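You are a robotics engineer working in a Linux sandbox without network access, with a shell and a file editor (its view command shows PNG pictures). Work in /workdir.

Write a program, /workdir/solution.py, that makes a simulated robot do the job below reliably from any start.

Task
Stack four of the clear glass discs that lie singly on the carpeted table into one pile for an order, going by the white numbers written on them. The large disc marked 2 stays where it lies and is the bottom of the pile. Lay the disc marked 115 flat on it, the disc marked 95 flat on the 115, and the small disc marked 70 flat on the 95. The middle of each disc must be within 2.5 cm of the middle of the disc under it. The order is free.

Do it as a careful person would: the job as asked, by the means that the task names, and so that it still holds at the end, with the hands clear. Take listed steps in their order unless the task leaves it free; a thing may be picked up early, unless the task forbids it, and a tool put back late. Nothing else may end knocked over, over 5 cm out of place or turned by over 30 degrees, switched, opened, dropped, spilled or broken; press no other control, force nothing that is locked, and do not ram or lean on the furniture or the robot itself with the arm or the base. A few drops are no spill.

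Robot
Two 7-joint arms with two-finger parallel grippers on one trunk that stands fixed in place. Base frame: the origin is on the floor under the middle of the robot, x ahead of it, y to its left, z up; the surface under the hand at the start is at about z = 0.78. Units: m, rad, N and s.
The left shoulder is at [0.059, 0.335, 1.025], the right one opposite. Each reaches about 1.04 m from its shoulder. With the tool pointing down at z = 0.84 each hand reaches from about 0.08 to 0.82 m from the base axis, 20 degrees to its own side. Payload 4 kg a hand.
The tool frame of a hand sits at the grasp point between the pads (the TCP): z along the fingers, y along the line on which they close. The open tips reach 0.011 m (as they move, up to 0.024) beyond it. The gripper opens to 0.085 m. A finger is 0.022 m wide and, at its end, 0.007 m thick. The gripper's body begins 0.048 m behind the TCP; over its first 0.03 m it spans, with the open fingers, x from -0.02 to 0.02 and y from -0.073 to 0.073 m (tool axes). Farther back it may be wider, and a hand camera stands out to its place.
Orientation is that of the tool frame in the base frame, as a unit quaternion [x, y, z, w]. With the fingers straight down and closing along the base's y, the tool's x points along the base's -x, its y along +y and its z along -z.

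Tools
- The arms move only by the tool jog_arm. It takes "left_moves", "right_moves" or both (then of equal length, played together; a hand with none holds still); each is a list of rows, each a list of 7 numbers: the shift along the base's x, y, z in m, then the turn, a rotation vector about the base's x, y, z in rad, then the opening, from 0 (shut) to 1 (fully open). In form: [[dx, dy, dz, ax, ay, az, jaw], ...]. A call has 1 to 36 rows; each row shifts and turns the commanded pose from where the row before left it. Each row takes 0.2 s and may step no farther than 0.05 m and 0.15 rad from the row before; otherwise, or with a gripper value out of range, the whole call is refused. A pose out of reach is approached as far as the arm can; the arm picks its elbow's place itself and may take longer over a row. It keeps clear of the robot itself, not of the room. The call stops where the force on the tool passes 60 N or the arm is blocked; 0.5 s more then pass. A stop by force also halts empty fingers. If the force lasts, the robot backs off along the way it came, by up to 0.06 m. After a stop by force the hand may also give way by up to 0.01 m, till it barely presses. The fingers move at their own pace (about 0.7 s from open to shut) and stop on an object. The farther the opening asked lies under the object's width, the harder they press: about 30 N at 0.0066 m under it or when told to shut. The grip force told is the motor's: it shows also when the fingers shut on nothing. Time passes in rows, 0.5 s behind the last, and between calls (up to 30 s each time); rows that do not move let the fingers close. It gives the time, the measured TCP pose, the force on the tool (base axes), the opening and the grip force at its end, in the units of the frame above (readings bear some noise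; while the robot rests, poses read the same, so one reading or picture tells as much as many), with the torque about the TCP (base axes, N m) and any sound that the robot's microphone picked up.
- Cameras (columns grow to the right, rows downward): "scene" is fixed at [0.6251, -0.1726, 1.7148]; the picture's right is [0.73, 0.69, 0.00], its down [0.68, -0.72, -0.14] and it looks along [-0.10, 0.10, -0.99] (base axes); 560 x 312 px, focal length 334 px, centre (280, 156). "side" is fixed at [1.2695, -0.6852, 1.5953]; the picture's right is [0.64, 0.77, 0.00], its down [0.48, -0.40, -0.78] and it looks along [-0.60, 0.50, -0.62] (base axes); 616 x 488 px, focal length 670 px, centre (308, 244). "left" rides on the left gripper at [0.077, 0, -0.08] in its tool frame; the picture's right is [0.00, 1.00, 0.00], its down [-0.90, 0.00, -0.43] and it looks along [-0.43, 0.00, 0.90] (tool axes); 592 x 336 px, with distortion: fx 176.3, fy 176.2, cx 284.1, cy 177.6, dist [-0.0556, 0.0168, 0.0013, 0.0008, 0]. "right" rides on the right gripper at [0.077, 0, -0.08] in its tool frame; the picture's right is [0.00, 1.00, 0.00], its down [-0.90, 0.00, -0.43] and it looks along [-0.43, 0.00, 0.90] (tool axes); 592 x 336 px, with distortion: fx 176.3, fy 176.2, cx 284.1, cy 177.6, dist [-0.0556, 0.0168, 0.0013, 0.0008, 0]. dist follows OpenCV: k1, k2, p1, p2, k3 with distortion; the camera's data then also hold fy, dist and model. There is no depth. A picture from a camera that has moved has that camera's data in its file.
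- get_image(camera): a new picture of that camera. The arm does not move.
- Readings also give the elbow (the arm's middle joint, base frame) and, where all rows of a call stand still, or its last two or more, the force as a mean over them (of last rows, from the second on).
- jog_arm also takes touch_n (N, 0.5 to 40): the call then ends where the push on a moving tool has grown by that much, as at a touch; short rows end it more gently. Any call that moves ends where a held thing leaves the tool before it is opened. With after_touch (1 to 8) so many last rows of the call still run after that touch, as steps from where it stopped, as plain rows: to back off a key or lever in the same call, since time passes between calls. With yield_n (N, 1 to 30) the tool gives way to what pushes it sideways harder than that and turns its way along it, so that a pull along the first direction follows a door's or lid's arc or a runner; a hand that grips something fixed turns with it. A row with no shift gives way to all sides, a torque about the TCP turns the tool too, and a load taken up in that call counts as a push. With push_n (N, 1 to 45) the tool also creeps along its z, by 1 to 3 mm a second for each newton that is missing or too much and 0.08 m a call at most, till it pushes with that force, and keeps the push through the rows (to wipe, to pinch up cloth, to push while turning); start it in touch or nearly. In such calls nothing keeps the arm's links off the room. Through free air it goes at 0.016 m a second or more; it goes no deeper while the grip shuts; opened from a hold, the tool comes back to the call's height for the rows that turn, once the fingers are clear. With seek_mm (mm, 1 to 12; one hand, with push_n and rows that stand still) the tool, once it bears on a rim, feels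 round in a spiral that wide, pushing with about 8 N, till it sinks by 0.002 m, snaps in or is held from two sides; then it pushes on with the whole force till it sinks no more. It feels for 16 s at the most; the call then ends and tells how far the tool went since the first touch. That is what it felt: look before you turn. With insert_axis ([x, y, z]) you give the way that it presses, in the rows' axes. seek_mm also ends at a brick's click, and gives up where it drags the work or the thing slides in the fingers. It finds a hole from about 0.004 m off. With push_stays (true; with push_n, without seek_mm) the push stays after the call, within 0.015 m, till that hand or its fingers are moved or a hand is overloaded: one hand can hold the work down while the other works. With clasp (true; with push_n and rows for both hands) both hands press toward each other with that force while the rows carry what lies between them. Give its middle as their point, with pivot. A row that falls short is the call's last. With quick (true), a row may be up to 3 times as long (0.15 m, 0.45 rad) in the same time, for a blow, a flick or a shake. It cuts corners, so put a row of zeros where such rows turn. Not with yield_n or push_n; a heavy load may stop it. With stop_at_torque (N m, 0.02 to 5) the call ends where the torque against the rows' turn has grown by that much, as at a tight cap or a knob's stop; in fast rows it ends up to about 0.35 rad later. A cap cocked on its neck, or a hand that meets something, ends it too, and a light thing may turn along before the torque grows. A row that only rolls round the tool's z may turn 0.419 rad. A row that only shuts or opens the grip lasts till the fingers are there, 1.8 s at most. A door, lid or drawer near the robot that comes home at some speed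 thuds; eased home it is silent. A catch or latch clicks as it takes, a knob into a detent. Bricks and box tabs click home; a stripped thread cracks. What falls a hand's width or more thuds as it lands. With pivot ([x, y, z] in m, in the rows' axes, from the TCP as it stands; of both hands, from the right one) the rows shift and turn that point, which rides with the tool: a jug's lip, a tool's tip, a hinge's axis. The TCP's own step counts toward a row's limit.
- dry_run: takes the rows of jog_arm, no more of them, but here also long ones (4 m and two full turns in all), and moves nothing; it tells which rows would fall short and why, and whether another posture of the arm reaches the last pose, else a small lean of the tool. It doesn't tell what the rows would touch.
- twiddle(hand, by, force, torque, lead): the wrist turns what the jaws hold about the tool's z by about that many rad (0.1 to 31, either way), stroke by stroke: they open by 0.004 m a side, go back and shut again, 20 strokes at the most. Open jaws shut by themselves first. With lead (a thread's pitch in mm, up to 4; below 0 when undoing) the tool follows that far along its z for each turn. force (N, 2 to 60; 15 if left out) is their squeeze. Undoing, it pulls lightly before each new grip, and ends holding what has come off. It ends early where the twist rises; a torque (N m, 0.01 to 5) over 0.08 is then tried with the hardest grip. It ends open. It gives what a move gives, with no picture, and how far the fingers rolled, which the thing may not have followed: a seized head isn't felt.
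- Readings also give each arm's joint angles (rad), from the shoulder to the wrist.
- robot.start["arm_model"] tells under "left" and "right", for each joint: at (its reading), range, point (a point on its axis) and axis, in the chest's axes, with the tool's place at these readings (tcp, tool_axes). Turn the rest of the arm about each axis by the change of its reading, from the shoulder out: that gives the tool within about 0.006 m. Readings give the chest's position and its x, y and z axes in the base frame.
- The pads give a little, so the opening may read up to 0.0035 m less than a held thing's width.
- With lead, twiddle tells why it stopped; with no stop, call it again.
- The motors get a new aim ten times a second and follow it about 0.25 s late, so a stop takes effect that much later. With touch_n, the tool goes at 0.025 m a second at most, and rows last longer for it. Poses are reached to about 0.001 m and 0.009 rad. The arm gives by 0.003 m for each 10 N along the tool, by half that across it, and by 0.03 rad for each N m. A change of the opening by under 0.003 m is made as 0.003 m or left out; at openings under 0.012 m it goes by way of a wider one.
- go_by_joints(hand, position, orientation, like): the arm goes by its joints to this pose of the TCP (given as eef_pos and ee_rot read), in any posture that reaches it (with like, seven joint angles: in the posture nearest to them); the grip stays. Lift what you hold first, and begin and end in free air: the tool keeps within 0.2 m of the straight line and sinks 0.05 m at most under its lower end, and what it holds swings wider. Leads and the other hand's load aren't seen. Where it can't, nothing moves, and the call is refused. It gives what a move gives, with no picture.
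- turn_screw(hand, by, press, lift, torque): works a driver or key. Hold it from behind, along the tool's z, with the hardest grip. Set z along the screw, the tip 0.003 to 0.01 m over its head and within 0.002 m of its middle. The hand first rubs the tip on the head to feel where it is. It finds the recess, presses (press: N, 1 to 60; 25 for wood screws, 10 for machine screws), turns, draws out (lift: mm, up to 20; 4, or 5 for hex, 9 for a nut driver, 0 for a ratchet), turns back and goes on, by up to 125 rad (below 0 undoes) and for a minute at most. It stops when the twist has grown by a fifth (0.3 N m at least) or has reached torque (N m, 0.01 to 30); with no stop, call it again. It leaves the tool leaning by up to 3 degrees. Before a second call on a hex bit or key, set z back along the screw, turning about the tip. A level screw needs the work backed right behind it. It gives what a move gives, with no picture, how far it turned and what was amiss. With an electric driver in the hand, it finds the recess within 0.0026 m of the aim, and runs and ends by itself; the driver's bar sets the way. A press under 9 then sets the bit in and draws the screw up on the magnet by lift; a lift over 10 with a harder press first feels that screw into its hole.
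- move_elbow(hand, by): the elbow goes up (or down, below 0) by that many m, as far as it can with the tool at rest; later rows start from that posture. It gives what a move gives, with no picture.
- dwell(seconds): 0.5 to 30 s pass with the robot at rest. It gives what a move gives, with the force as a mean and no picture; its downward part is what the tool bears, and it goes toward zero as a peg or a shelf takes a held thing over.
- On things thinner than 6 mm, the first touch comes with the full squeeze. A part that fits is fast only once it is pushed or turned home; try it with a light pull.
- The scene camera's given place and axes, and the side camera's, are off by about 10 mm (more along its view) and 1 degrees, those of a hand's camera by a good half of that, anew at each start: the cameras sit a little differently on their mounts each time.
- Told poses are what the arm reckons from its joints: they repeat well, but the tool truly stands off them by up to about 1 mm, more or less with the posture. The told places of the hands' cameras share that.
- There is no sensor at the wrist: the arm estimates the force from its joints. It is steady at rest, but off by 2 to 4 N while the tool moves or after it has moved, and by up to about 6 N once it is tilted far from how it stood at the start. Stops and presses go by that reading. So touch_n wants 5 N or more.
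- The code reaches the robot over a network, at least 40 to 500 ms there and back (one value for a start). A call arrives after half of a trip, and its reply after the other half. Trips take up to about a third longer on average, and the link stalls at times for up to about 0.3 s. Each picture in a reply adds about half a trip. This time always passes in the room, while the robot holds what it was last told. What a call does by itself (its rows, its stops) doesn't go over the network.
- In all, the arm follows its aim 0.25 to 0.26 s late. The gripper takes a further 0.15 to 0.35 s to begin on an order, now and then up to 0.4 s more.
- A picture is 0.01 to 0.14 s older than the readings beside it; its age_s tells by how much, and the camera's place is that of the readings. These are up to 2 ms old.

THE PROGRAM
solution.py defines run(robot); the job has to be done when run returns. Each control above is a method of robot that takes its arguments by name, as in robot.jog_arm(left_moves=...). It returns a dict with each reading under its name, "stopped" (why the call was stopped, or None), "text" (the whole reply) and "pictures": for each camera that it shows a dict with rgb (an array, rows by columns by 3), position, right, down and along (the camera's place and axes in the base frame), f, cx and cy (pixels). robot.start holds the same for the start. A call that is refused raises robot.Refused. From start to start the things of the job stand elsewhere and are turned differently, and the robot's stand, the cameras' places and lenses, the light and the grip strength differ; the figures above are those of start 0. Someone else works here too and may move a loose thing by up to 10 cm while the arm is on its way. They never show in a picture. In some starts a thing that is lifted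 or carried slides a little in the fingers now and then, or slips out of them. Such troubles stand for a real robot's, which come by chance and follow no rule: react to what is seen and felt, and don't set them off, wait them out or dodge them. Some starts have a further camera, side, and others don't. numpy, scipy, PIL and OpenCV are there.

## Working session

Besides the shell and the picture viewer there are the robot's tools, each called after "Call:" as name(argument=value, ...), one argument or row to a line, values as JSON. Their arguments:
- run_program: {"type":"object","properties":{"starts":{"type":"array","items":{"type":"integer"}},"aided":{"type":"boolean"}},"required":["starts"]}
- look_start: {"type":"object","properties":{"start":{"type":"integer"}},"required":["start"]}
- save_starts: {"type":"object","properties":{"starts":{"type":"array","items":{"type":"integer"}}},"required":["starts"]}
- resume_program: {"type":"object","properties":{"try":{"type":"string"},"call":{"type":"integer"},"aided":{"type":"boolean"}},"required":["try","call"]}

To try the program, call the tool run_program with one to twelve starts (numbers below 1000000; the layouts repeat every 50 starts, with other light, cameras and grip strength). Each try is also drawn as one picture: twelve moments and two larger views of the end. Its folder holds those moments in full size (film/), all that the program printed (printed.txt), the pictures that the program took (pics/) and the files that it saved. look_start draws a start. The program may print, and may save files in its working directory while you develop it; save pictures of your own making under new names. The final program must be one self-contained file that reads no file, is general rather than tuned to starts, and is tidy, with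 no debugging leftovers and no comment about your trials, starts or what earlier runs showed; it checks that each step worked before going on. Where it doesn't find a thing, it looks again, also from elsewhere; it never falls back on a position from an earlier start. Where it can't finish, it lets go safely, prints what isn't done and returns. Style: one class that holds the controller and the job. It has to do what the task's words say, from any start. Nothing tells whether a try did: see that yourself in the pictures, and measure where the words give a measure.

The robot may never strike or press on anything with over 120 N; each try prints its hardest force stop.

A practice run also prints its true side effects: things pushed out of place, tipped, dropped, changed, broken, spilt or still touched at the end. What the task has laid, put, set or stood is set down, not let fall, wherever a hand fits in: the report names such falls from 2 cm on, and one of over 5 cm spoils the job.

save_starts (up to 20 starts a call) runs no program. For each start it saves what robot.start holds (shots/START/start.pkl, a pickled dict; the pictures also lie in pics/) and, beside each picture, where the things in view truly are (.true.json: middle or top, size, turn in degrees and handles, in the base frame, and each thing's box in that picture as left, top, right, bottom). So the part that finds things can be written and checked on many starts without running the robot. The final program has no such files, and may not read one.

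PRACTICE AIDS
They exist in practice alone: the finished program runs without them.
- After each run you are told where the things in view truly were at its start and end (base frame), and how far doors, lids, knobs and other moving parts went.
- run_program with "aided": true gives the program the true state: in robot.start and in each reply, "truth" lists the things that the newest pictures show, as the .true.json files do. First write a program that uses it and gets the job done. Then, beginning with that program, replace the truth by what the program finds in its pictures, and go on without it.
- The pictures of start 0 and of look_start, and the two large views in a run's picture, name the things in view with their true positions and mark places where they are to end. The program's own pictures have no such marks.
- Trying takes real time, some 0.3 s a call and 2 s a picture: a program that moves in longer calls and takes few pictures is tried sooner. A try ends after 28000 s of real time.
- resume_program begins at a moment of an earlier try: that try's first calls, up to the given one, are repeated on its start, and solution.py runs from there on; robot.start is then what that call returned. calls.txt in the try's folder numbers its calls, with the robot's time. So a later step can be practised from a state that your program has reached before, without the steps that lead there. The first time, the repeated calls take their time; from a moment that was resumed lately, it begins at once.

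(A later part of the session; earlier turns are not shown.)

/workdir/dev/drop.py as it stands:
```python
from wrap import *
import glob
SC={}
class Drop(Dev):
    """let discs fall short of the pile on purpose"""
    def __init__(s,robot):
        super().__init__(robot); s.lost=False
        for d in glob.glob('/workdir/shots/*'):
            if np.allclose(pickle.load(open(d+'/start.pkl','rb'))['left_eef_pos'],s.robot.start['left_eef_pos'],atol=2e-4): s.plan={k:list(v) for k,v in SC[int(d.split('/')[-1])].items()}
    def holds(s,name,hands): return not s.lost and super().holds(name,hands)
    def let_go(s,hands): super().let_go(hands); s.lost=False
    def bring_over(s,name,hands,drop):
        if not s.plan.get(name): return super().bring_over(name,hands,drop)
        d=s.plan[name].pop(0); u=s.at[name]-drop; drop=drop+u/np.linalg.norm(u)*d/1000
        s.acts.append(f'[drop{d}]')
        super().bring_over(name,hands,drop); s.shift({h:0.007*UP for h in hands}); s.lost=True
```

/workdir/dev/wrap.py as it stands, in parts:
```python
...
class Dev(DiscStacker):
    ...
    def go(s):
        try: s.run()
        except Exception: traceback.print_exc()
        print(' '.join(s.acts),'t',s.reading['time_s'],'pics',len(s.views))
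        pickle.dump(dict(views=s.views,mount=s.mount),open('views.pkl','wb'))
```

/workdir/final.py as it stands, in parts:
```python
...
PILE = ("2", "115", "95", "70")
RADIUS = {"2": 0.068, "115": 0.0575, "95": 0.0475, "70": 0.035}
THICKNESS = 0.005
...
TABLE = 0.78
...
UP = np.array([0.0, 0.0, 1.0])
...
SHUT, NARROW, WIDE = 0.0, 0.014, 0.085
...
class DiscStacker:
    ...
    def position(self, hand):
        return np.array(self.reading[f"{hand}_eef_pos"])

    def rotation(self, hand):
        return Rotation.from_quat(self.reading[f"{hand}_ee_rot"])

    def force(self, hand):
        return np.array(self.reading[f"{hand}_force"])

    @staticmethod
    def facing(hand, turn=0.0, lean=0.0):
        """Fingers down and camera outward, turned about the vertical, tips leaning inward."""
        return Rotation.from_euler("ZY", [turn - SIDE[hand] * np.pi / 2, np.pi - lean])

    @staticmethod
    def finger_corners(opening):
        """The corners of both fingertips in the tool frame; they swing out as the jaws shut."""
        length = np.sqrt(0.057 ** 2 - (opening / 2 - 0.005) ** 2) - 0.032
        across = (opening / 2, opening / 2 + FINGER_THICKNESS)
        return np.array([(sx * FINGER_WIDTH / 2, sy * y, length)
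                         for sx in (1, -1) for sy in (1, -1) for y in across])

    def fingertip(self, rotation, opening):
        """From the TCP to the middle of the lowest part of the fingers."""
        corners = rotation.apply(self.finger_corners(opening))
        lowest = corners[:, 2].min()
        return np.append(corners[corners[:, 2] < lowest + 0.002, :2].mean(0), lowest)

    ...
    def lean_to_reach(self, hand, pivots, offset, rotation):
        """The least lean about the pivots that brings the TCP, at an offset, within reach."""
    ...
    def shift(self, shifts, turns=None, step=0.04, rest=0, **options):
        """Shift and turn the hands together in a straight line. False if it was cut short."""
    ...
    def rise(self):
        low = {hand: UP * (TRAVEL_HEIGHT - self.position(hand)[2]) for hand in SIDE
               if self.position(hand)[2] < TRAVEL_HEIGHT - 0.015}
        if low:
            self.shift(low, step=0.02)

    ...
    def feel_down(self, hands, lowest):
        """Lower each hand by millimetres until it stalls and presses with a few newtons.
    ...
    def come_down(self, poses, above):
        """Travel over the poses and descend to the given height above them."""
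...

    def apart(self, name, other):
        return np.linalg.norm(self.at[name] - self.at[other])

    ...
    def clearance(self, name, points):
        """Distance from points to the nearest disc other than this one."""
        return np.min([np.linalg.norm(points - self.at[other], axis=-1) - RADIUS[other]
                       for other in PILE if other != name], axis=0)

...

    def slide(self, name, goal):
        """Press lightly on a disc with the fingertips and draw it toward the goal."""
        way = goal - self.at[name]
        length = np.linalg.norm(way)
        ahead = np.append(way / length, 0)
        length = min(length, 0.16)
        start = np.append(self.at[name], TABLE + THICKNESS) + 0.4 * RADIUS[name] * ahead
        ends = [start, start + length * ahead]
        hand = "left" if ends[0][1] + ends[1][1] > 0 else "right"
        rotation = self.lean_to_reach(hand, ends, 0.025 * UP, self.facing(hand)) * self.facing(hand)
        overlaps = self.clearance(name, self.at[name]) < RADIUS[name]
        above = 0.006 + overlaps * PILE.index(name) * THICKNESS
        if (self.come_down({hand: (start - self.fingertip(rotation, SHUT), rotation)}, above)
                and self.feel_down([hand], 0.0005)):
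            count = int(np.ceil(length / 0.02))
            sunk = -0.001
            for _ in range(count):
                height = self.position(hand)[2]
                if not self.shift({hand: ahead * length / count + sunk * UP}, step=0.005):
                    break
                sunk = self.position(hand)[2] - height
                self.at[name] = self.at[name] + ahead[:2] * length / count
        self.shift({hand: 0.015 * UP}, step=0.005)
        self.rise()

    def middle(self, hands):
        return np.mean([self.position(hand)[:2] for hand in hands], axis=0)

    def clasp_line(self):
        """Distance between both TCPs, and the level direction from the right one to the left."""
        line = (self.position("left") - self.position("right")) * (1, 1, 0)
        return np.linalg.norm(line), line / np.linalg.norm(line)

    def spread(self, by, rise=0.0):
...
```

```bash
cd /workdir && python3 - <<'E'
s=open('final.py').read()
a=s.index('    def slide(self, name, goal):'); b=s.index('    def middle(self, hands):')
s=s[:a]+'''    def slide(self, name, goal):
        """Press lightly on a disc with the fingertips and draw it toward the goal.

        One that lies partly on another is pressed on that side and followed down in short legs.
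        """
        here = self.at[name]
        length = min(np.linalg.norm(goal - here), 0.16)
        ahead = self.heading(here, goal)
        nearest = min((other for other in PILE if other != name),
                      key=lambda other: self.apart(name, other) - RADIUS[other])
        if self.clearance(name, here) < RADIUS[name]:
            side, leg = self.heading(here, self.at[nearest]), 0.005
            above = 0.006 + PILE.index(name) * THICKNESS
        else:
            side, leg, above = ahead, 0.02, 0.006
        start = np.append(here, TABLE + THICKNESS) + 0.4 * RADIUS[name] * side
        ends = [start, start + length * ahead]
        hand = "left" if ends[0][1] + ends[1][1] > 0 else "right"
        rotation = self.lean_to_reach(hand, ends, 0.025 * UP, self.facing(hand)) * self.facing(hand)
        if (self.come_down({hand: (start - self.fingertip(rotation, SHUT), rotation)}, above)
                and self.feel_down([hand], 0.0005)):
            count = int(np.ceil(length / leg))
            sunk = -0.001
            for _ in range(count):
                height = self.position(hand)[2]
                if not self.shift({hand: ahead * length / count + sunk * UP}, step=0.005):
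                    break
                sunk = self.position(hand)[2] - height
                self.at[name] = self.at[name] + ahead[:2] * length / count
        self.shift({hand: 0.015 * UP}, step=0.005)
        self.rise()

'''+s[b:]
a='''    def apart(self, name, other):
'''
assert s.count(a)==1
s=s.replace(a,'''    @staticmethod
    def heading(start, end):
        """The level direction from one spot on the table to another."""
        return np.append(end - start, 0) / (np.linalg.norm(end - start) + 1e-9)

'''+a)
open('final.py','w').write(s)
E
python3 -c "import final" && cat > solution.py <<'E'
import sys; sys.path.insert(0,'/workdir/dev')
from drop import *
SC.update({0:{'115':[66],'95':[56],'70':[46,75]},12:{'115':[100],'95':[70],'70':[55,90]},16:{'115':[58],'95':[50,100],'70':[40]},20:{'115':[82],'95':[85],'70':[62,50]},27:{'115':[118],'95':[62],'70':[43,68,98]}})
def run(robot): Drop(robot).go()
E
```

```text
(no output)
```

Call:
run_program(
  starts=[0,12,16,20,27],
  aided=true,
)

```text
start 0: the program ran to its end; ended at 717 s after 578 calls; force stops 0; side effects: none; picture: runs/024_start0/film.png
truly, at the start (base frame, m): raw glass disc middle [0.618, -0.301, 0.782], turned -134.0 degrees; raw glass disc middle [0.53, 0.0, 0.782], turned -90.0 degrees; seamed glass disc middle [0.682, 0.129, 0.782], turned 64.0 degrees; seamed glass disc middle [0.798, -0.058, 0.782], turned 0.0 degrees
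truly, at the end (base frame, m): raw glass disc middle [0.531, 0.0, 0.787], turned -133.0 degrees; raw glass disc middle [0.531, 0.0, 0.782], turned -90.0 degrees; seamed glass disc middle [0.531, -0.002, 0.792], turned 64.0 degrees; seamed glass disc middle [0.53, -0.002, 0.797], turned 13.0 degrees; curled sandpaper middle [0.821, -0.432, 0.801], its own corners [[0.858, -0.457, 0.83], [0.783, -0.41, 0.83], [0.792, -0.394, 0.81], [0.867, -0.44, 0.809]], 36% lying open; raw glass disc middle [0.87, 0.464, 0.792], turned -10.0 degrees; raw glass disc middle [0.87, 0.467, 0.787], turned -50.0 degrees; raw glass disc middle [0.87, 0.47, 0.782], turned -90.0 degrees
Disc 115 is not held; looking for it again.
Disc 95 is not held; looking for it again.
Disc 70 is not held; looking for it again.
Disc 70 is not held; looking for it again.
Disc 70 is not held; looking for it again.
Disc 115 lies on 2, 0 mm off.
Disc 95 lies on 115, 2 mm off.
Disc 70 lies on 95, 1 mm off.
s115 c115 [drop66] s115 c115 s95 c95 [drop56] s95 c95 s70 c70 [drop46] s70 c70 [drop75] s70 c70 t 717.4 pics 62

start 12: the program ran to its end; ended at 695 s after 604 calls; force stops 0; side effects: none; picture: runs/024_start12/film.png
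truly, at the start (base frame, m): raw glass disc middle [0.674, -0.294, 0.782], turned 108.0 degrees; raw glass disc middle [0.63, 0.0, 0.782], turned -90.0 degrees; seamed glass disc middle [0.694, 0.161, 0.782], turned 89.0 degrees; seamed glass disc middle [0.875, -0.039, 0.782], turned 89.0 degrees
truly, at the end (base frame, m): raw glass disc middle [0.629, 0.002, 0.787], turned 113.0 degrees; raw glass disc middle [0.63, 0.0, 0.782], turned -90.0 degrees; seamed glass disc middle [0.628, 0.002, 0.792], turned 87.0 degrees; seamed glass disc middle [0.628, 0.002, 0.797], turned 89.0 degrees; curled sandpaper middle [0.921, -0.432, 0.801], its own corners [[0.958, -0.457, 0.83], [0.883, -0.41, 0.83], [0.892, -0.394, 0.81], [0.968, -0.44, 0.809]], 36% lying open
Disc 115 is not held; looking for it again.
Disc 95 is not held; looking for it again.
Disc 70 is not held; looking for it again.
Disc 70 is not held; looking for it again.
Disc 115 lies on 2, 3 mm off.
Disc 95 lies on 115, 1 mm off.
Disc 70 lies on 95, 1 mm off.
s115 c115 [drop100] s115 c115 s95 c95 [drop70] s95 c95 s70 c70 [drop55] s70 c70 [drop90] s70 c70 t 695.3 pics 62

start 16: the program ran to its end; ended at 601 s after 472 calls; force stops 0; side effects: none; picture: runs/024_start16/film.png
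truly, at the start (base frame, m): raw glass disc middle [0.698, -0.302, 0.782], turned -53.0 degrees; raw glass disc middle [0.613, -0.032, 0.782], turned -178.0 degrees; seamed glass disc middle [0.545, 0.142, 0.782], turned 124.0 degrees; seamed glass disc middle [0.858, -0.075, 0.782], turned 103.0 degrees
truly, at the end (base frame, m): raw glass disc middle [0.613, -0.032, 0.787], turned -58.0 degrees; raw glass disc middle [0.613, -0.032, 0.782], turned -178.0 degrees; seamed glass disc middle [0.61, -0.031, 0.792], turned 115.0 degrees; seamed glass disc middle [0.611, -0.032, 0.797], turned 104.0 degrees; curled sandpaper middle [0.871, -0.482, 0.801], its own corners [[0.908, -0.507, 0.83], [0.833, -0.46, 0.83], [0.842, -0.444, 0.81], [0.917, -0.49, 0.809]], 36% lying open; raw glass disc middle [0.92, 0.414, 0.792], turned -10.0 degrees; raw glass disc middle [0.92, 0.417, 0.787], turned -50.0 degrees; raw glass disc middle [0.92, 0.42, 0.782], turned -90.0 degrees
Disc 115 is not held; looking for it again.
Disc 95 is not held; looking for it again.
Disc 95 is not held; looking for it again.
Disc 70 is not held; looking for it again.
Disc 115 lies on 2, 0 mm off.
Disc 95 lies on 115, 2 mm off.
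Disc 70 lies on 95, 1 mm off.
s115 c115 [drop58] s115 c95 [drop50] s95 c95 [drop100] s95 c95 s70 c70 [drop40] s70 t 600.8 pics 53

start 20: the program ran to its end; ended at 761 s after 569 calls; force stops 0; side effects: none; picture: runs/024_start20/film.png
truly, at the start (base frame, m): raw glass disc middle [0.675, -0.205, 0.782], turned 48.0 degrees; raw glass disc middle [0.58, 0.027, 0.782], turned -176.0 degrees; seamed glass disc middle [0.527, 0.204, 0.782], turned -165.0 degrees; seamed glass disc middle [0.793, 0.0, 0.782], turned -63.0 degrees
truly, at the end (base frame, m): raw glass disc middle [0.579, 0.026, 0.787], turned 61.0 degrees; raw glass disc middle [0.58, 0.027, 0.782], turned -177.0 degrees; seamed glass disc middle [0.578, 0.027, 0.792], turned -173.0 degrees; seamed glass disc middle [0.578, 0.027, 0.797], turned -57.0 degrees; crumpled tissue middle [0.784, -0.55, 0.796], its own corners [[0.755, -0.525, 0.78], [0.761, -0.579, 0.792], [0.806, -0.57, 0.78], [0.81, -0.54, 0.79]], 26% lying open; curled sandpaper middle [0.871, -0.382, 0.801], its own corners [[0.908, -0.407, 0.83], [0.833, -0.36, 0.83], [0.842, -0.344, 0.81], [0.918, -0.39, 0.809]], 36% lying open
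Disc 115 is not held; looking for it again.
Disc 95 is not held; looking for it again.
Disc 70 is not held; looking for it again.
Disc 70 is not held; looking for it again.
Disc 115 lies on 2, 1 mm off.
Disc 95 lies on 115, 1 mm off.
Disc 70 lies on 95, 0 mm off.
s115 c115 [drop82] s115 c115 c95 [drop85] s95 c95 s70 c70 [drop62] s70 c70 [drop50] s70 c70 t 760.6 pics 59

start 27: the program ran to its end; ended at 893 s after 639 calls; force stops 0; side effects: none; picture: runs/024_start27/film.png
truly, at the start (base frame, m): raw glass disc middle [0.608, -0.333, 0.782], turned -11.0 degrees; raw glass disc middle [0.58, -0.05, 0.782], turned -90.0 degrees; seamed glass disc middle [0.63, 0.105, 0.782], turned 53.0 degrees; seamed glass disc middle [0.815, -0.087, 0.782], turned 89.0 degrees; curled sandpaper middle [0.871, -0.482, 0.801], its own corners [[0.908, -0.507, 0.83], [0.833, -0.46, 0.83], [0.842, -0.444, 0.81], [0.917, -0.49, 0.809]], 36% lying open
truly, at the end (base frame, m): raw glass disc middle [0.58, -0.049, 0.787], turned 1.0 degrees; raw glass disc middle [0.58, -0.05, 0.782], turned -90.0 degrees; seamed glass disc middle [0.579, -0.048, 0.792], turned 49.0 degrees; seamed glass disc middle [0.579, -0.047, 0.797], turned 94.0 degrees; curled sandpaper middle [0.871, -0.482, 0.801], its own corners [[0.908, -0.507, 0.83], [0.833, -0.46, 0.83], [0.842, -0.444, 0.81], [0.917, -0.49, 0.809]], 36% lying open
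Disc 115 is not held; looking for it again.
Disc 95 is not held; looking for it again.
Disc 70 is not held; looking for it again.
Disc 70 is not held; looking for it again.
Disc 70 is not held; looking for it again.
Disc 115 lies on 2, 2 mm off.
Disc 95 lies on 115, 1 mm off.
Disc 70 lies on 95, 1 mm off.
s115 c115 [drop118] s115 c115 c95 [drop62] s95 c95 s70 c70 [drop43] s70 c70 [drop68] s70 c70 [drop98] s70 c70 t 893.1 pics 64
```

```bash
cd /workdir && cp final.py solution.py && python3 dev/summ.py 'runs/024_*' | cut -c1-230; grep -E "stopped|HELD" runs/024_start0/log.txt | sed -E "s/'name.*'centre'//; s/'size.*'tilt'//" | cut -c1-190; echo; tail -n 16 runs/024_start0/log.txt | cut -c1-150; awk 'length>100{print FNR": "length}' solution.py; grep -n "open(\|truth\|pickle\|/workdir" solution.py
```

```text
024_start0 cal  True | multi 0.77 hit 0.89 cov 1.00 err 2.7 num 0.00/0.00 | sw 6 q3 0.13 q7 -2.48 F 15
     slide 4.1 8.7 4.5 14.3 3.2 18.9 18.1 | carry -0.2/-1.0 -0.2/-0.8 5.1/4.0 -0.5/-0.9 -0.5/-0.9 9.8/9.1 -0.1 -0.5 0.3 | span -1.4 -2.3 -2.0 -2.0 -2.7 -2.6 -1.8 -2.0 | tilt 1 1 1 1 0 0 !0
024_start12 cal  True | multi 0.71 hit 0.89 cov 1.00 err 2.7 num 0.00/0.00 | sw 6 q3 0.15 q7 -2.41 F 16
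     slide 3.7 8.9 4.0 14.0 2.4 18.5 12.5 | carry -0.5/-0.9 -0.7/-1.2 4.1/4.1 -0.8/-1.1 -0.8/-1.0 9.5/9.0 -0.4 -0.4 -0.5 14.9 | span -1.6 -1.8 -1.4 -1.7 -1.5 -1.6 -1.4 -1.3 | tilt 0 1 0 0 0 0 0
024_start16 cal  True | multi 0.72 hit 0.93 cov 1.00 err 2.3 num 0.00/0.00 | sw 6 q3 0.09 q7 -2.45 F 17
     slide 4.0 9.2 13.8 12.5 3.0 19.1 | carry -0.7/-0.6 -0.9/-0.8 -0.7/-0.5 -0.7/-0.6 9.2/9.4 -0.0 | span -1.8 -1.6 -1.6 -1.5 -1.4 -1.5 -1.3 -1.2 | tilt 0 1 0 0 0
024_start20 cal  True | multi 0.74 hit 0.89 cov 1.00 err 2.5 num 0.00/0.00 | sw 6 q3 0.21 q7 -2.49 F 15
     slide 3.9 9.1 14.1 3.0 18.7 18.9 | carry -0.6/-0.7 -0.5/-0.6 4.7/4.3 -0.7/-0.7 -0.4/-0.9 9.3/9.0 -0.1 0.0 0.0 14.8 | span -1.7 -2.0 -1.8 -1.8 -1.8 -2.1 -1.8 -1.6 | tilt 0 0 0 0 0 0 0
024_start27 cal  True | multi 0.78 hit 0.93 cov 1.00 err 2.1 num 0.00/0.00 | sw 6 q3 0.12 q7 -2.33 F 16
     slide 3.9 7.8 13.3 3.0 18.4 18.7 8.2 | carry -1.3/-1.2 -1.5/-1.0 3.4/4.5 -1.3/-1.2 -1.2/-1.3 8.7/8.7 -0.5 -0.8 -0.8 -0.6 14.3 | span -1.0 -1.0 -0.6 -0.7 -0.7 -0.6 -0.7 -1.3 | tilt 0 1 0 2 0 0 0 0
[178.2] HELD True {: [0.544, -0.065, 0.793], : 1, 'foot_top_z': [0.788, 0.797]} drop [ 0.5441 -0.0646]
[282.8] HELD True {: [0.53, 0.0, 0.793], : 1, 'foot_top_z': [0.79, 0.796]} drop [ 0.5306 -0.0002]
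[373.0] HELD True {: [0.571, 0.037, 0.797], : 1, 'foot_top_z': [0.794, 0.8]} drop [0.5715 0.0366]
[463.4] HELD True {: [0.529, -0.001, 0.797], : 1, 'foot_top_z': [0.793, 0.801]} drop [ 0.5306 -0.    ]
[547.6] HELD True {: [0.571, -0.019, 0.803], : 0, 'foot_top_z': [0.8, 0.805]} drop [ 0.5719 -0.0186]
[623.9] HELD True {: [0.593, -0.043, 0.802], : 0, 'foot_top_z': [0.799, 0.804]} drop [ 0.5942 -0.0431]
[704.1] HELD False {: [0.531, -0.002, 0.797], : 0, 'foot_top_z': [0.795, 0.8]} drop [ 0.5313 -0.0021]

[696.0]   mv l d[ 0.2 -0.2  1.7] p[ 0.6225 -0.0631  0.8233] F[ 0.3  0.6 -3.5] o0.07  
[697.9]   mv l d[-29.7  19.6   0.8] p[ 0.593  -0.0442  0.8237] F[ 1.2 -0.4 -1.6] o0.07  
[699.9]   mv l d[-31.   21.4   0.4] p[ 0.5619 -0.0219  0.8243] F[ 0.6 -3.1 -2.9] o0.07  
[701.9]   mv l d[-30.6  19.8  -0.2] p[ 0.5311 -0.0032  0.8244] F[ 2.1 -0.3 -1.4] o0.07  
[702.9]   mv l d[ 0.2  1.1 -7.3] p[ 0.5317 -0.0027  0.8201] F[ 1.1 -2.2  0.8] o0.0605  
[704.1] HELD False {'name': 'seamed glass disc', 'centre': [0.531, -0.002, 0.797], 'size': [0.07, 0.07, 0.005], 'yaw': 13.0, 'tilt': 0, 'foot_top_z': 
[706.5]   mv l d[0. 0. 0.] p[ 0.5318 -0.0016  0.8175] F[ 1.3 -0.7 -0.8] o0.0851  
[707.7]   mv l d[ 0.  0. 15.] p[ 0.5312 -0.0014  0.8327] F[ 1.2 -1.3 -0.5] o0.0851  
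[708.8]   mv l d[ 0.   0.  37.3] p[ 0.5315 -0.0013  0.8703] F[ 1.7  0.2 -3.1] o0.0851  
[712.1]   mv l d[-11.5 311.3  69.7] p[0.5211 0.3092 0.9393] F[ 2.4 -1.7 -2.6] o0.0 r d[ 11.1 370.3 -33.7] p[0.5307 0.0605 0.9062] F[-0.3 -0.7 -0.6] o0
[712.1] travel True [0.077, 0.463, 0.052, 1.616, -0.026, 1.068, -1.59] [0.681, 0.829, -0.024, 1.044, 0.021, 1.264, -2.278]
[713.3] RIM 2 view 61 n 1 [0.531  0.0007 0.7835] hit 1.00 cov 1.00 err [0.  0.7 1.5] others [0.29] 0.1
[713.3] RIM 115 view 61 n 1 [0.5312 0.0008 0.7893] hit 1.00 cov 1.00 err [0.2 0.8 2.3] others [0.43, 0.39] 0.1
[713.3] RIM 95 view 61 n 1 [ 0.5315 -0.0013  0.7939] hit 1.00 cov 1.00 err [0.5 0.7 1.9] others [0.44, 0.42, 0.39] 0.2
[713.3] RIM 70 view 61 n 1 [ 0.531 -0.001  0.799] hit 1.00 cov 1.00 err [1. 1. 2.] others [0.46, 0.38, 0.36, 0.36] 0.2
[717.4]   mv l d[-1.   0.8  0.7] p[0.5195 0.3105 0.9402] F[ 2.7 -0.6  0.6] o0.0 r d[ -10.7 -370.5   34.2] p[ 0.5194 -0.3081  0.9393] F[ 0.2 -0.9 -1.5]
```

```bash
cd /workdir && cmp final.py solution.py && echo same && wc -l solution.py && cat solution.py | sed -n 1,400p
```

```text
same
783 solution.py
"""Stack four clear glass discs into one pile, going by the numbers written on them.

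The hand cameras are calibrated against the carpet and then find each disc by its rim and number.
A disc that lies out of reach is slid nearer with a fingertip. The wide discs are clasped at the
rim between both hands, the small one is taken by one gripper. Each action is chosen from a fresh
look at all discs, so a disc that was moved or has slipped is simply dealt with again.
"""
import itertools

import cv2
import numpy as np
from scipy.optimize import least_squares
from scipy.sparse.csgraph import dijkstra
from scipy.spatial.transform import Rotation

# The discs from the bottom of the pile up. Lengths are in m unless stated.
PILE = ("2", "115", "95", "70")
RADIUS = {"2": 0.068, "115": 0.0575, "95": 0.0475, "70": 0.035}
THICKNESS = 0.005
CENTRED = 0.018
MAX_ACTIONS = 40

# Pen strokes of the written numbers, in mm about the middle of the disc.
STROKES = {
    "2": [[(-6.5, 7.7), (0, 10.3), (5.5, 11.5), (5.5, 9), (0, -1), (-5, -11), (0, -8), (3, -7.3),
           (6.5, -8.5)]],
    "115": [[(-15.5, 2.7), (-12, 5.8), (-11.5, 0), (-10.3, -5.5)],
            [(-5.7, 2.5), (-2, 5.8), (-1.4, 0), (-0.3, -5.5)],
            [(15.7, 5.5), (11, 4.5), (7, 2.7), (5.3, 0.2), (9.5, -0.5), (11.5, -2.3), (10, -3.8),
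             (7.7, -4.2)]],
    "95": [[(-6.5, 11), (-8.5, 14), (-11.5, 14.8), (-15, 13.3), (-16.2, 10.3), (-15, 7.5),
            (-12, 6.8), (-7, 8.5)],
           [(-3.7, 11.7), (-6, 6), (-7, 0), (-7.6, -6.7)],
           [(18, 12.3), (12, 10.8), (6, 8.3), (3, 4.7), (9, 3.7), (12, 1), (10.5, -0.8),
            (6.3, -1.2)]],
    "70": [[(-14.5, 6), (-9, 5.5), (-3.3, 6), (-5.7, 0), (-6.8, -5.3)],
           [(4.7, 6.5), (9, 6.7), (12, 4.7), (13, 1.3), (11, -3), (7.3, -4.7), (4.3, -2.7),
            (3.2, 1), (4.7, 6.5)]],
}

# The table and the part of it that is searched.
TABLE = 0.78
AREA = np.array([(0.25, -0.6), (1.05, 0.6)])
TRAVEL_HEIGHT = TABLE + 0.09

# The robot.
SIDE = {"left": 1, "right": -1}
UP = np.array([0.0, 0.0, 1.0])
WRIST_TO_TCP = 0.3095
EASY_REACH, FULL_REACH = 0.70, 0.727
SHUT, NARROW, WIDE = 0.0, 0.014, 0.085
FINGER_WIDTH, FINGER_THICKNESS = 0.022, 0.007

# The clasp between both hands: each touches the rim with the edges of its two fingers.
CLASP_LEAN = 0.035
CLASP_GAP = 0.006
CLASP_FORCE = 12.0
CARRY_CLEARANCE = 0.012
AMPLE_SLACK = 0.025


class DiscStacker:
    """Controller and job: motion, sight, planning, handling, and the loop that ties them."""

    def __init__(self, robot):
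        self.robot = robot
        self.reading = robot.start
        chest = np.array(robot.start["chest position"])
        self.shoulder = {hand: chest + robot.start["arm_model"][hand]["point"][1] for hand in SIDE}
        self.opening = {hand: SHUT for hand in SIDE}
        self.mount = {hand: np.zeros(6) for hand in SIDE}
        self.glyphs = {name: self.draw_glyphs(name) for name in PILE}
        self.at = {}
        self.table_edge = None

    # ------------------------------------------------------------------ motion

    def position(self, hand):
        return np.array(self.reading[f"{hand}_eef_pos"])

    def rotation(self, hand):
        return Rotation.from_quat(self.reading[f"{hand}_ee_rot"])

    def force(self, hand):
        return np.array(self.reading[f"{hand}_force"])

    @staticmethod
    def facing(hand, turn=0.0, lean=0.0):
        """Fingers down and camera outward, turned about the vertical, tips leaning inward."""
        return Rotation.from_euler("ZY", [turn - SIDE[hand] * np.pi / 2, np.pi - lean])

    @staticmethod
    def finger_corners(opening):
        """The corners of both fingertips in the tool frame; they swing out as the jaws shut."""
        length = np.sqrt(0.057 ** 2 - (opening / 2 - 0.005) ** 2) - 0.032
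        across = (opening / 2, opening / 2 + FINGER_THICKNESS)
        return np.array([(sx * FINGER_WIDTH / 2, sy * y, length)
                         for sx in (1, -1) for sy in (1, -1) for y in across])

    def fingertip(self, rotation, opening):
        """From the TCP to the middle of the lowest part of the fingers."""
        corners = rotation.apply(self.finger_corners(opening))
        lowest = corners[:, 2].min()
        return np.append(corners[corners[:, 2] < lowest + 0.002, :2].mean(0), lowest)

    def tip_height(self, hand):
        tip = self.fingertip(self.rotation(hand), self.reading[f"{hand}_opening"])
        return self.position(hand)[2] + tip[2] - TABLE

    def arm_span(self, hand, position, rotation):
        """Shoulder-to-wrist distance, and how far the last joint is from the end of its turn."""
        arm = position - WRIST_TO_TCP * rotation.apply(UP) - self.shoulder[hand]
        back = rotation.apply([-1, 0, 0])
        twist = np.arctan2(arm[..., 1], arm[..., 0]) - np.arctan2(back[1], back[0])
        return np.linalg.norm(arm, axis=-1), SIDE[hand] * twist % (2 * np.pi)

    def lean_to_reach(self, hand, pivots, offset, rotation):
        """The least lean about the pivots that brings the TCP, at an offset, within reach."""
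        far = max(pivots, key=lambda pivot: np.linalg.norm(pivot - self.shoulder[hand]))
        axis = np.cross(far - self.shoulder[hand], UP)
        for angle in np.radians(np.arange(0, 47, 2)):
            lean = Rotation.from_rotvec(axis / np.linalg.norm(axis) * angle)
            span = self.arm_span(hand, np.array(pivots) + lean.apply(offset), lean * rotation)[0]
            if span.max() < EASY_REACH:
                break
        return lean

    def shift(self, shifts, turns=None, step=0.04, rest=0, **options):
        """Shift and turn the hands together in a straight line. False if it was cut short."""
        motion = {hand: np.r_[shift, turns[hand] if turns else np.zeros(3)]
                  for hand, shift in shifts.items()}
        count = max(max(np.linalg.norm(m[:3]) / step, np.linalg.norm(m[3:]) / 0.1, 1)
                    for m in motion.values())
        count = int(np.ceil(count - 1e-6))
        shares = [1 / count] * count + [0.0] * rest
        for first in range(0, len(shares), 36):
            rows = {f"{hand}_moves": [[*(m * share).tolist(), self.opening[hand] / WIDE]
                                      for share in shares[first:first + 36]]
                    for hand, m in motion.items()}
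            self.reading = self.robot.jog_arm(**rows, **options)
            if self.reading["stopped"]:
                return False
        return True

    def set_jaws(self, hands, opening):
        self.opening.update({hand: opening for hand in hands})
        self.shift({hand: np.zeros(3) for hand in hands}, rest=5)

    def is_at(self, hand, pose):
        return (np.linalg.norm(pose[0] - self.position(hand)) < 0.004
                and (pose[1] * self.rotation(hand).inv()).magnitude() < 0.03)

    def move(self, poses, **options):
        """Take the hands straight to their (position, rotation). True if they got there."""
        shifts = {hand: pose[0] - self.position(hand) for hand, pose in poses.items()}
        turns = {hand: (pose[1] * self.rotation(hand).inv()).as_rotvec()
                 for hand, pose in poses.items()}
        return (self.shift(shifts, turns, **options)
                and all(self.is_at(hand, pose) for hand, pose in poses.items()))

    def swing(self, hand, position, rotation):
        """Go by the joints into the elbow-up posture, with room for the wrist to turn."""
        arm = position - WRIST_TO_TCP * rotation.apply(UP) - self.shoulder[hand]
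        twist = self.arm_span(hand, position, rotation)[1]
        like = [-SIDE[hand] * np.arctan2(arm[1], arm[0]), 0.8, 0, 1.4, 0, 0.95, twist - np.pi]
        try:
            self.reading = self.robot.go_by_joints(
                hand=hand, position=position.tolist(), orientation=rotation.as_quat().tolist(),
                like=[float(angle) for angle in like])
        except self.robot.Refused:
            self.move({hand: (position, rotation)})

    def parked(self, hand):
        return np.array([0.52, SIDE[hand] * 0.31, TABLE + 0.16]), self.facing(hand)

    def rise(self):
        low = {hand: UP * (TRAVEL_HEIGHT - self.position(hand)[2]) for hand in SIDE
               if self.position(hand)[2] < TRAVEL_HEIGHT - 0.015}
        if low:
            self.shift(low, step=0.02)

    def travel(self, poses):
        """Go through free air to the poses; a hand without one keeps out of the way."""
        self.rise()
        poses = {hand: poses.get(hand) or self.parked(hand) for hand in SIDE}
        if self.move(poses) or self.move(poses):
            return True
        self.move({hand: self.parked(hand) for hand in SIDE})
        for hand in SIDE:
            self.swing(hand, *self.parked(hand))
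        return self.move(poses) or self.move(poses)

    def feel_down(self, hands, lowest):
        """Lower each hand by millimetres until it stalls and presses with a few newtons.

        False if a fingertip gets below the given height over the table without that.
        """
        trail = {hand: [self.position(hand)[2]] for hand in hands}
        while True:
            free = [hand for hand, z in trail.items() if len(z) < 4 or z[-4] - z[-1] > 0.001]
            if not free:
                return True
            if any(self.tip_height(hand) < lowest for hand in free):
                return False
            self.shift({hand: -0.001 * UP for hand in free})
            for hand in free:
                trail[hand].append(self.position(hand)[2])

    def come_down(self, poses, above):
        """Travel over the poses and descend to the given height above them."""
        return (self.travel({hand: (np.append(p[:2], TRAVEL_HEIGHT), r)
                             for hand, (p, r) in poses.items()})
                and self.move({hand: (p + (above + 0.015) * UP, r)
                               for hand, (p, r) in poses.items()}, step=0.015)
                and self.move({hand: (p + above * UP, r)
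                               for hand, (p, r) in poses.items()}, step=0.004))

    # ------------------------------------------------------------------ cameras

    def photo(self, hand):
        """A picture of a hand's camera, with its thin bright lines and its unobstructed part."""
        self.reading = self.robot.dwell(seconds=0.5)
        picture = self.robot.get_image(camera=hand)["pictures"][hand]
        gray = np.log(picture["rgb"].astype(np.float32).mean(2) + 12)
        detail = cv2.GaussianBlur(gray, (0, 0), 0.6) - cv2.GaussianBlur(gray, (0, 0), 1.8)
        grain = np.sqrt(cv2.GaussianBlur(np.minimum(detail ** 2, 0.003), (0, 0), 14))
        view = {
            "hand": hand, "gray": gray, "lines": np.clip(detail / (grain + 0.002), -1.5, 3.0),
            "origin": np.array(picture["position"], float),
            "axes": np.array([picture["right"], picture["down"], picture["along"]], float),
            "focal": np.array([picture["f"], picture.get("fy", picture["f"])]),
            "centre": np.array([picture["cx"], picture["cy"]]),
            "dist": picture.get("dist", np.zeros(5)),
        }
        half = self.reading[f"{hand}_opening"] / 2
        outline = [(0.013, half + 0.012, 0.028), (0.016, half + 0.035, -0.01),
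                   (0.02, 0.075, -0.05), (0.02, 0.075, -0.075), (-0.03, 0, -0.05)]
        gripper = self.rotation(hand).apply([(x, s * y, z) for x, y, z in outline for s in (1, -1)])
        pixels = self.project(view, gripper + self.position(hand), np.zeros(6))[0]
        free = np.zeros(gray.shape, np.uint8)
        free[2:-2, 2:-2] = 1
        hidden = cv2.fillConvexPoly(np.zeros_like(free), cv2.convexHull(np.int32(pixels)), 1)
        view["free"] = free & (1 - cv2.dilate(hidden, np.ones((13, 13), np.uint8)))
        return view

    def camera(self, view, mount=None):
        """Place and axes of a view's camera, corrected for how it sits on its mount."""
        mount = self.mount[view["hand"]] if mount is None else mount
        return (view["origin"] + mount[3:] @ view["axes"],
                Rotation.from_rotvec(mount[:3]).as_matrix() @ view["axes"])

    def project(self, view, points, mount=None):
        """Pixels and camera coordinates of points in the base frame."""
        origin, axes = self.camera(view, mount)
        local = (points - origin) @ axes.T
        depth = np.maximum(local[..., 2], 1e-3)
        x, y = (np.clip(local[..., k] / depth, -4, 4) for k in (0, 1))
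        k1, k2, p1, p2, k3 = view["dist"]
        r2 = x * x + y * y
        radial = 1 + r2 * (k1 + r2 * (k2 + r2 * k3))
        bent = np.stack([x * radial + 2 * p1 * x * y + p2 * (r2 + 2 * x * x),
                         y * radial + 2 * p2 * x * y + p1 * (r2 + 2 * y * y)], -1)
        return bent * view["focal"] + view["centre"], local

    def sample(self, view, layer, points, coarsest=0.003):
        """A layer of the view at a 2-D array of points, and which of them it shows well."""
        pixels, local = self.project(view, points)
        pixels = pixels.astype(np.float32)
        ray = self.camera(view)[0] - points
        pixel_size = np.sqrt(np.maximum(local[..., 2], 0) ** 3 / ray[..., 2]) / view["focal"][0]
        seen = ((cv2.remap(view["free"], pixels, None, cv2.INTER_NEAREST) > 0)
                & (local[..., 2] > 0.02) & (pixel_size < coarsest)
                & (np.hypot(ray[..., 0], ray[..., 1]) < 1.6 * ray[..., 2]))
        values = cv2.remap(view[layer], pixels, None, cv2.INTER_CUBIC,
                           borderMode=cv2.BORDER_REPLICATE)
        return values, seen

    @staticmethod
    def grid(low, high, z, cell):
        x, y = np.meshgrid(np.arange(low[0], high[0], cell), np.arange(low[1], high[1], cell),
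                           indexing="ij")
        return np.stack([x, y, np.full_like(x, z)], -1)

    def look(self, spot, hand=None):
        """Photograph a spot on the table from as nearly straight above as the arm can."""
        hand = hand or ("left" if spot[1] > 0 else "right")
        pivot, rotation = np.append(spot, TABLE), self.facing(hand)
        offset = rotation.apply([-0.062, 0, -0.125])
        lean = self.lean_to_reach(hand, [pivot], offset, rotation)
        self.travel({hand: (pivot + lean.apply(offset), lean * rotation)})
        return self.photo(hand)

    def match_carpet(self, views, search):
        """For pairs of views, the rays along which both see the same patches of carpet."""
        cell, half = 0.0015, 14
        ground, wide = self.grid(*AREA, TABLE, cell), half + search
        maps = []
        for view in views:
            image, seen = self.sample(view, "gray", ground, 0.0024)
            image = cv2.GaussianBlur(image, (0, 0), 0.8) - cv2.GaussianBlur(image, (0, 0), 4)
            whole = cv2.erode(np.uint8(seen), np.ones((33, 33), np.uint8), borderValue=0)
            maps.append((view, np.clip(image, -0.08, 0.08), whole[wide:-wide:20, wide:-wide:20]))
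        pairs = []
        for (a, map_a, whole_a), (b, map_b, whole_b) in itertools.combinations(maps, 2):
            in_a, in_b = [], []
            for i, j in np.argwhere(whole_a & whole_b) * 20 + wide:
                score = cv2.matchTemplate(map_b[i - wide:i + wide + 1, j - wide:j + wide + 1],
                                          map_a[i - half:i + half + 1, j - half:j + half + 1],
                                          cv2.TM_CCOEFF_NORMED)
                u, v = np.unravel_index(score.argmax(), score.shape)
                if score[u, v] > 0.5 and 0 < u < 2 * search and 0 < v < 2 * search:
                    du, dv = ((s[0] - s[2]) / (2 * (s[0] + s[2] - 2 * s[1]) - 1e-9)
                              for s in (score[u - 1:u + 2, v], score[u, v - 1:v + 2]))
                    in_a.append(ground[i, j])
                    in_b.append(ground[i, j] + cell * np.r_[u + du - search, v + dv - search, 0])
            if len(in_a) >= 4:
                pairs.append([(view, self.project(view, np.array(points))[1])
                              for view, points in ((a, in_a), (b, in_b))])
        return pairs

    def calibrate(self, views):
        """Find the cameras' mounts that make all views agree on the carpet. True if they do."""
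        def misfit(mounts, pairs):
            def on_table(view, rays):
                mount = mounts[:6] if view["hand"] == "left" else mounts[6:]
                origin, axes = self.camera(view, mount)
                rays = rays @ axes
                return origin[:2] + rays[:, :2] * (TABLE - origin[2]) / rays[:, 2:]
            apart = [(on_table(*a) - on_table(*b)).ravel() / 0.0007 for a, b in pairs]
            return np.concatenate([mounts / np.repeat([0.02, 0.01, 0.02, 0.01], 3)] + apart)

        for search, losses in ((18, ("soft_l1", "cauchy")), (4, ("cauchy",))):
            pairs = self.match_carpet(views, search)
            mounts = np.r_[self.mount["left"], self.mount["right"]]
            for loss in losses:
                mounts = least_squares(misfit, mounts, loss=loss, x_scale=0.005, max_nfev=30,
                                       args=(pairs,)).x
            self.mount = {"left": mounts[:6], "right": mounts[6:]}
        errors = np.linalg.norm(misfit(mounts, pairs)[12:].reshape(-1, 2), axis=1)
        return (errors < 2).sum() > max(100, len(errors) / 2)

    def find_table_edge(self, views):
        """The x of the table's front edge: from there on, the views show the same grain."""
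        ground = self.grid(*AREA, TABLE, 0.002)
        lines, seen = np.stack([self.sample(view, "lines", ground) for view in views], axis=1)
        total, power = (lines * seen).sum(0), (lines ** 2 * seen).sum(0)
        agreement = (total ** 2 - power).sum(1) / (((seen.sum(0) - 1) * power).sum(1) + 1)
        return ground[np.cumsum(agreement - np.median(agreement) / 2).argmin(), 0, 0]

    # ------------------------------------------------------------------ finding the discs

    def rim_guesses(self, views, radius, low, high, z, count):
        """Middles of the rings of this radius that stand out most at height z."""
        cell = 0.001
        plane = self.grid(low - radius, high + radius, z, cell)
        total, shown = np.zeros((2, *plane.shape[:2]), np.float32)
        for view in views:
            lines, seen = self.sample(view, "lines", plane)
            total += lines * seen
            shown += seen
        size = int(radius / cell) + 6
        off_rim = np.hypot(*np.mgrid[-size:size + 1, -size:size + 1]) - radius / cell
        ring, halo = (np.exp(-0.5 * (off_rim / width) ** 2) for width in (0.9, 2.5))
        ring, halo = np.float32(ring / ring.sum()), np.float32(halo / halo.sum())
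        score = cv2.filter2D(total / np.sqrt(np.maximum(shown, 1)), -1, ring - halo,
                             borderType=cv2.BORDER_CONSTANT)
        share = cv2.filter2D(np.float32(shown > 0), -1, ring, borderType=cv2.BORDER_CONSTANT)
        score *= (share > 0.3) / np.sqrt(np.maximum(share, 0.3))
        guesses = []
        for _ in range(count):
            i, j = np.unravel_index(score.argmax(), score.shape)
            guesses.append(plane[i, j])
            score[max(i - 12, 0):i + 13, max(j - 12, 0):j + 13] = -1
        return guesses

    def fit_rim(self, views, radius, guess):
        """Fit a rim, slightly oval if it leans, to the brightest line near the guess.

        Gives its middle, the share of the sightings that lie on it and the share of it in view.
        """
        sectors, offsets = 72, np.linspace(-0.004, 0.004, 33)
        angles = (np.arange(sectors * 6) + 0.5) * 2 * np.pi / (sectors * 6)
        outward = np.stack([np.cos(angles), np.sin(angles), 0 * angles], -1)
        middles = outward.reshape(sectors, 6, 3).mean(1)

        def off_rim(rim, origins, rays):
            x, y, _ = (origins + rays * (rim[2] - origins[:, 2:]) / rays[:, 2:] - rim[:3]).T
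            angle = 2 * np.arctan2(y, x)
            return np.hypot(x, y) - radius - rim[3] * np.cos(angle) - rim[4] * np.sin(angle)

        def misfit(rim, origins, rays):
            return np.r_[off_rim(rim, origins, rays) / 0.0005, (rim[2] - guess[2]) / 0.002,
                         rim[3:] / 0.0005]

        rim = np.r_[guess, 0, 0]
        for _ in range(3):
            origins, rays, in_view = [], [], np.zeros(sectors, bool)
            for view in views:
                band = rim[:3] + outward[:, None] * (radius + offsets)[:, None]
                lines, seen = self.sample(view, "lines", band)
```

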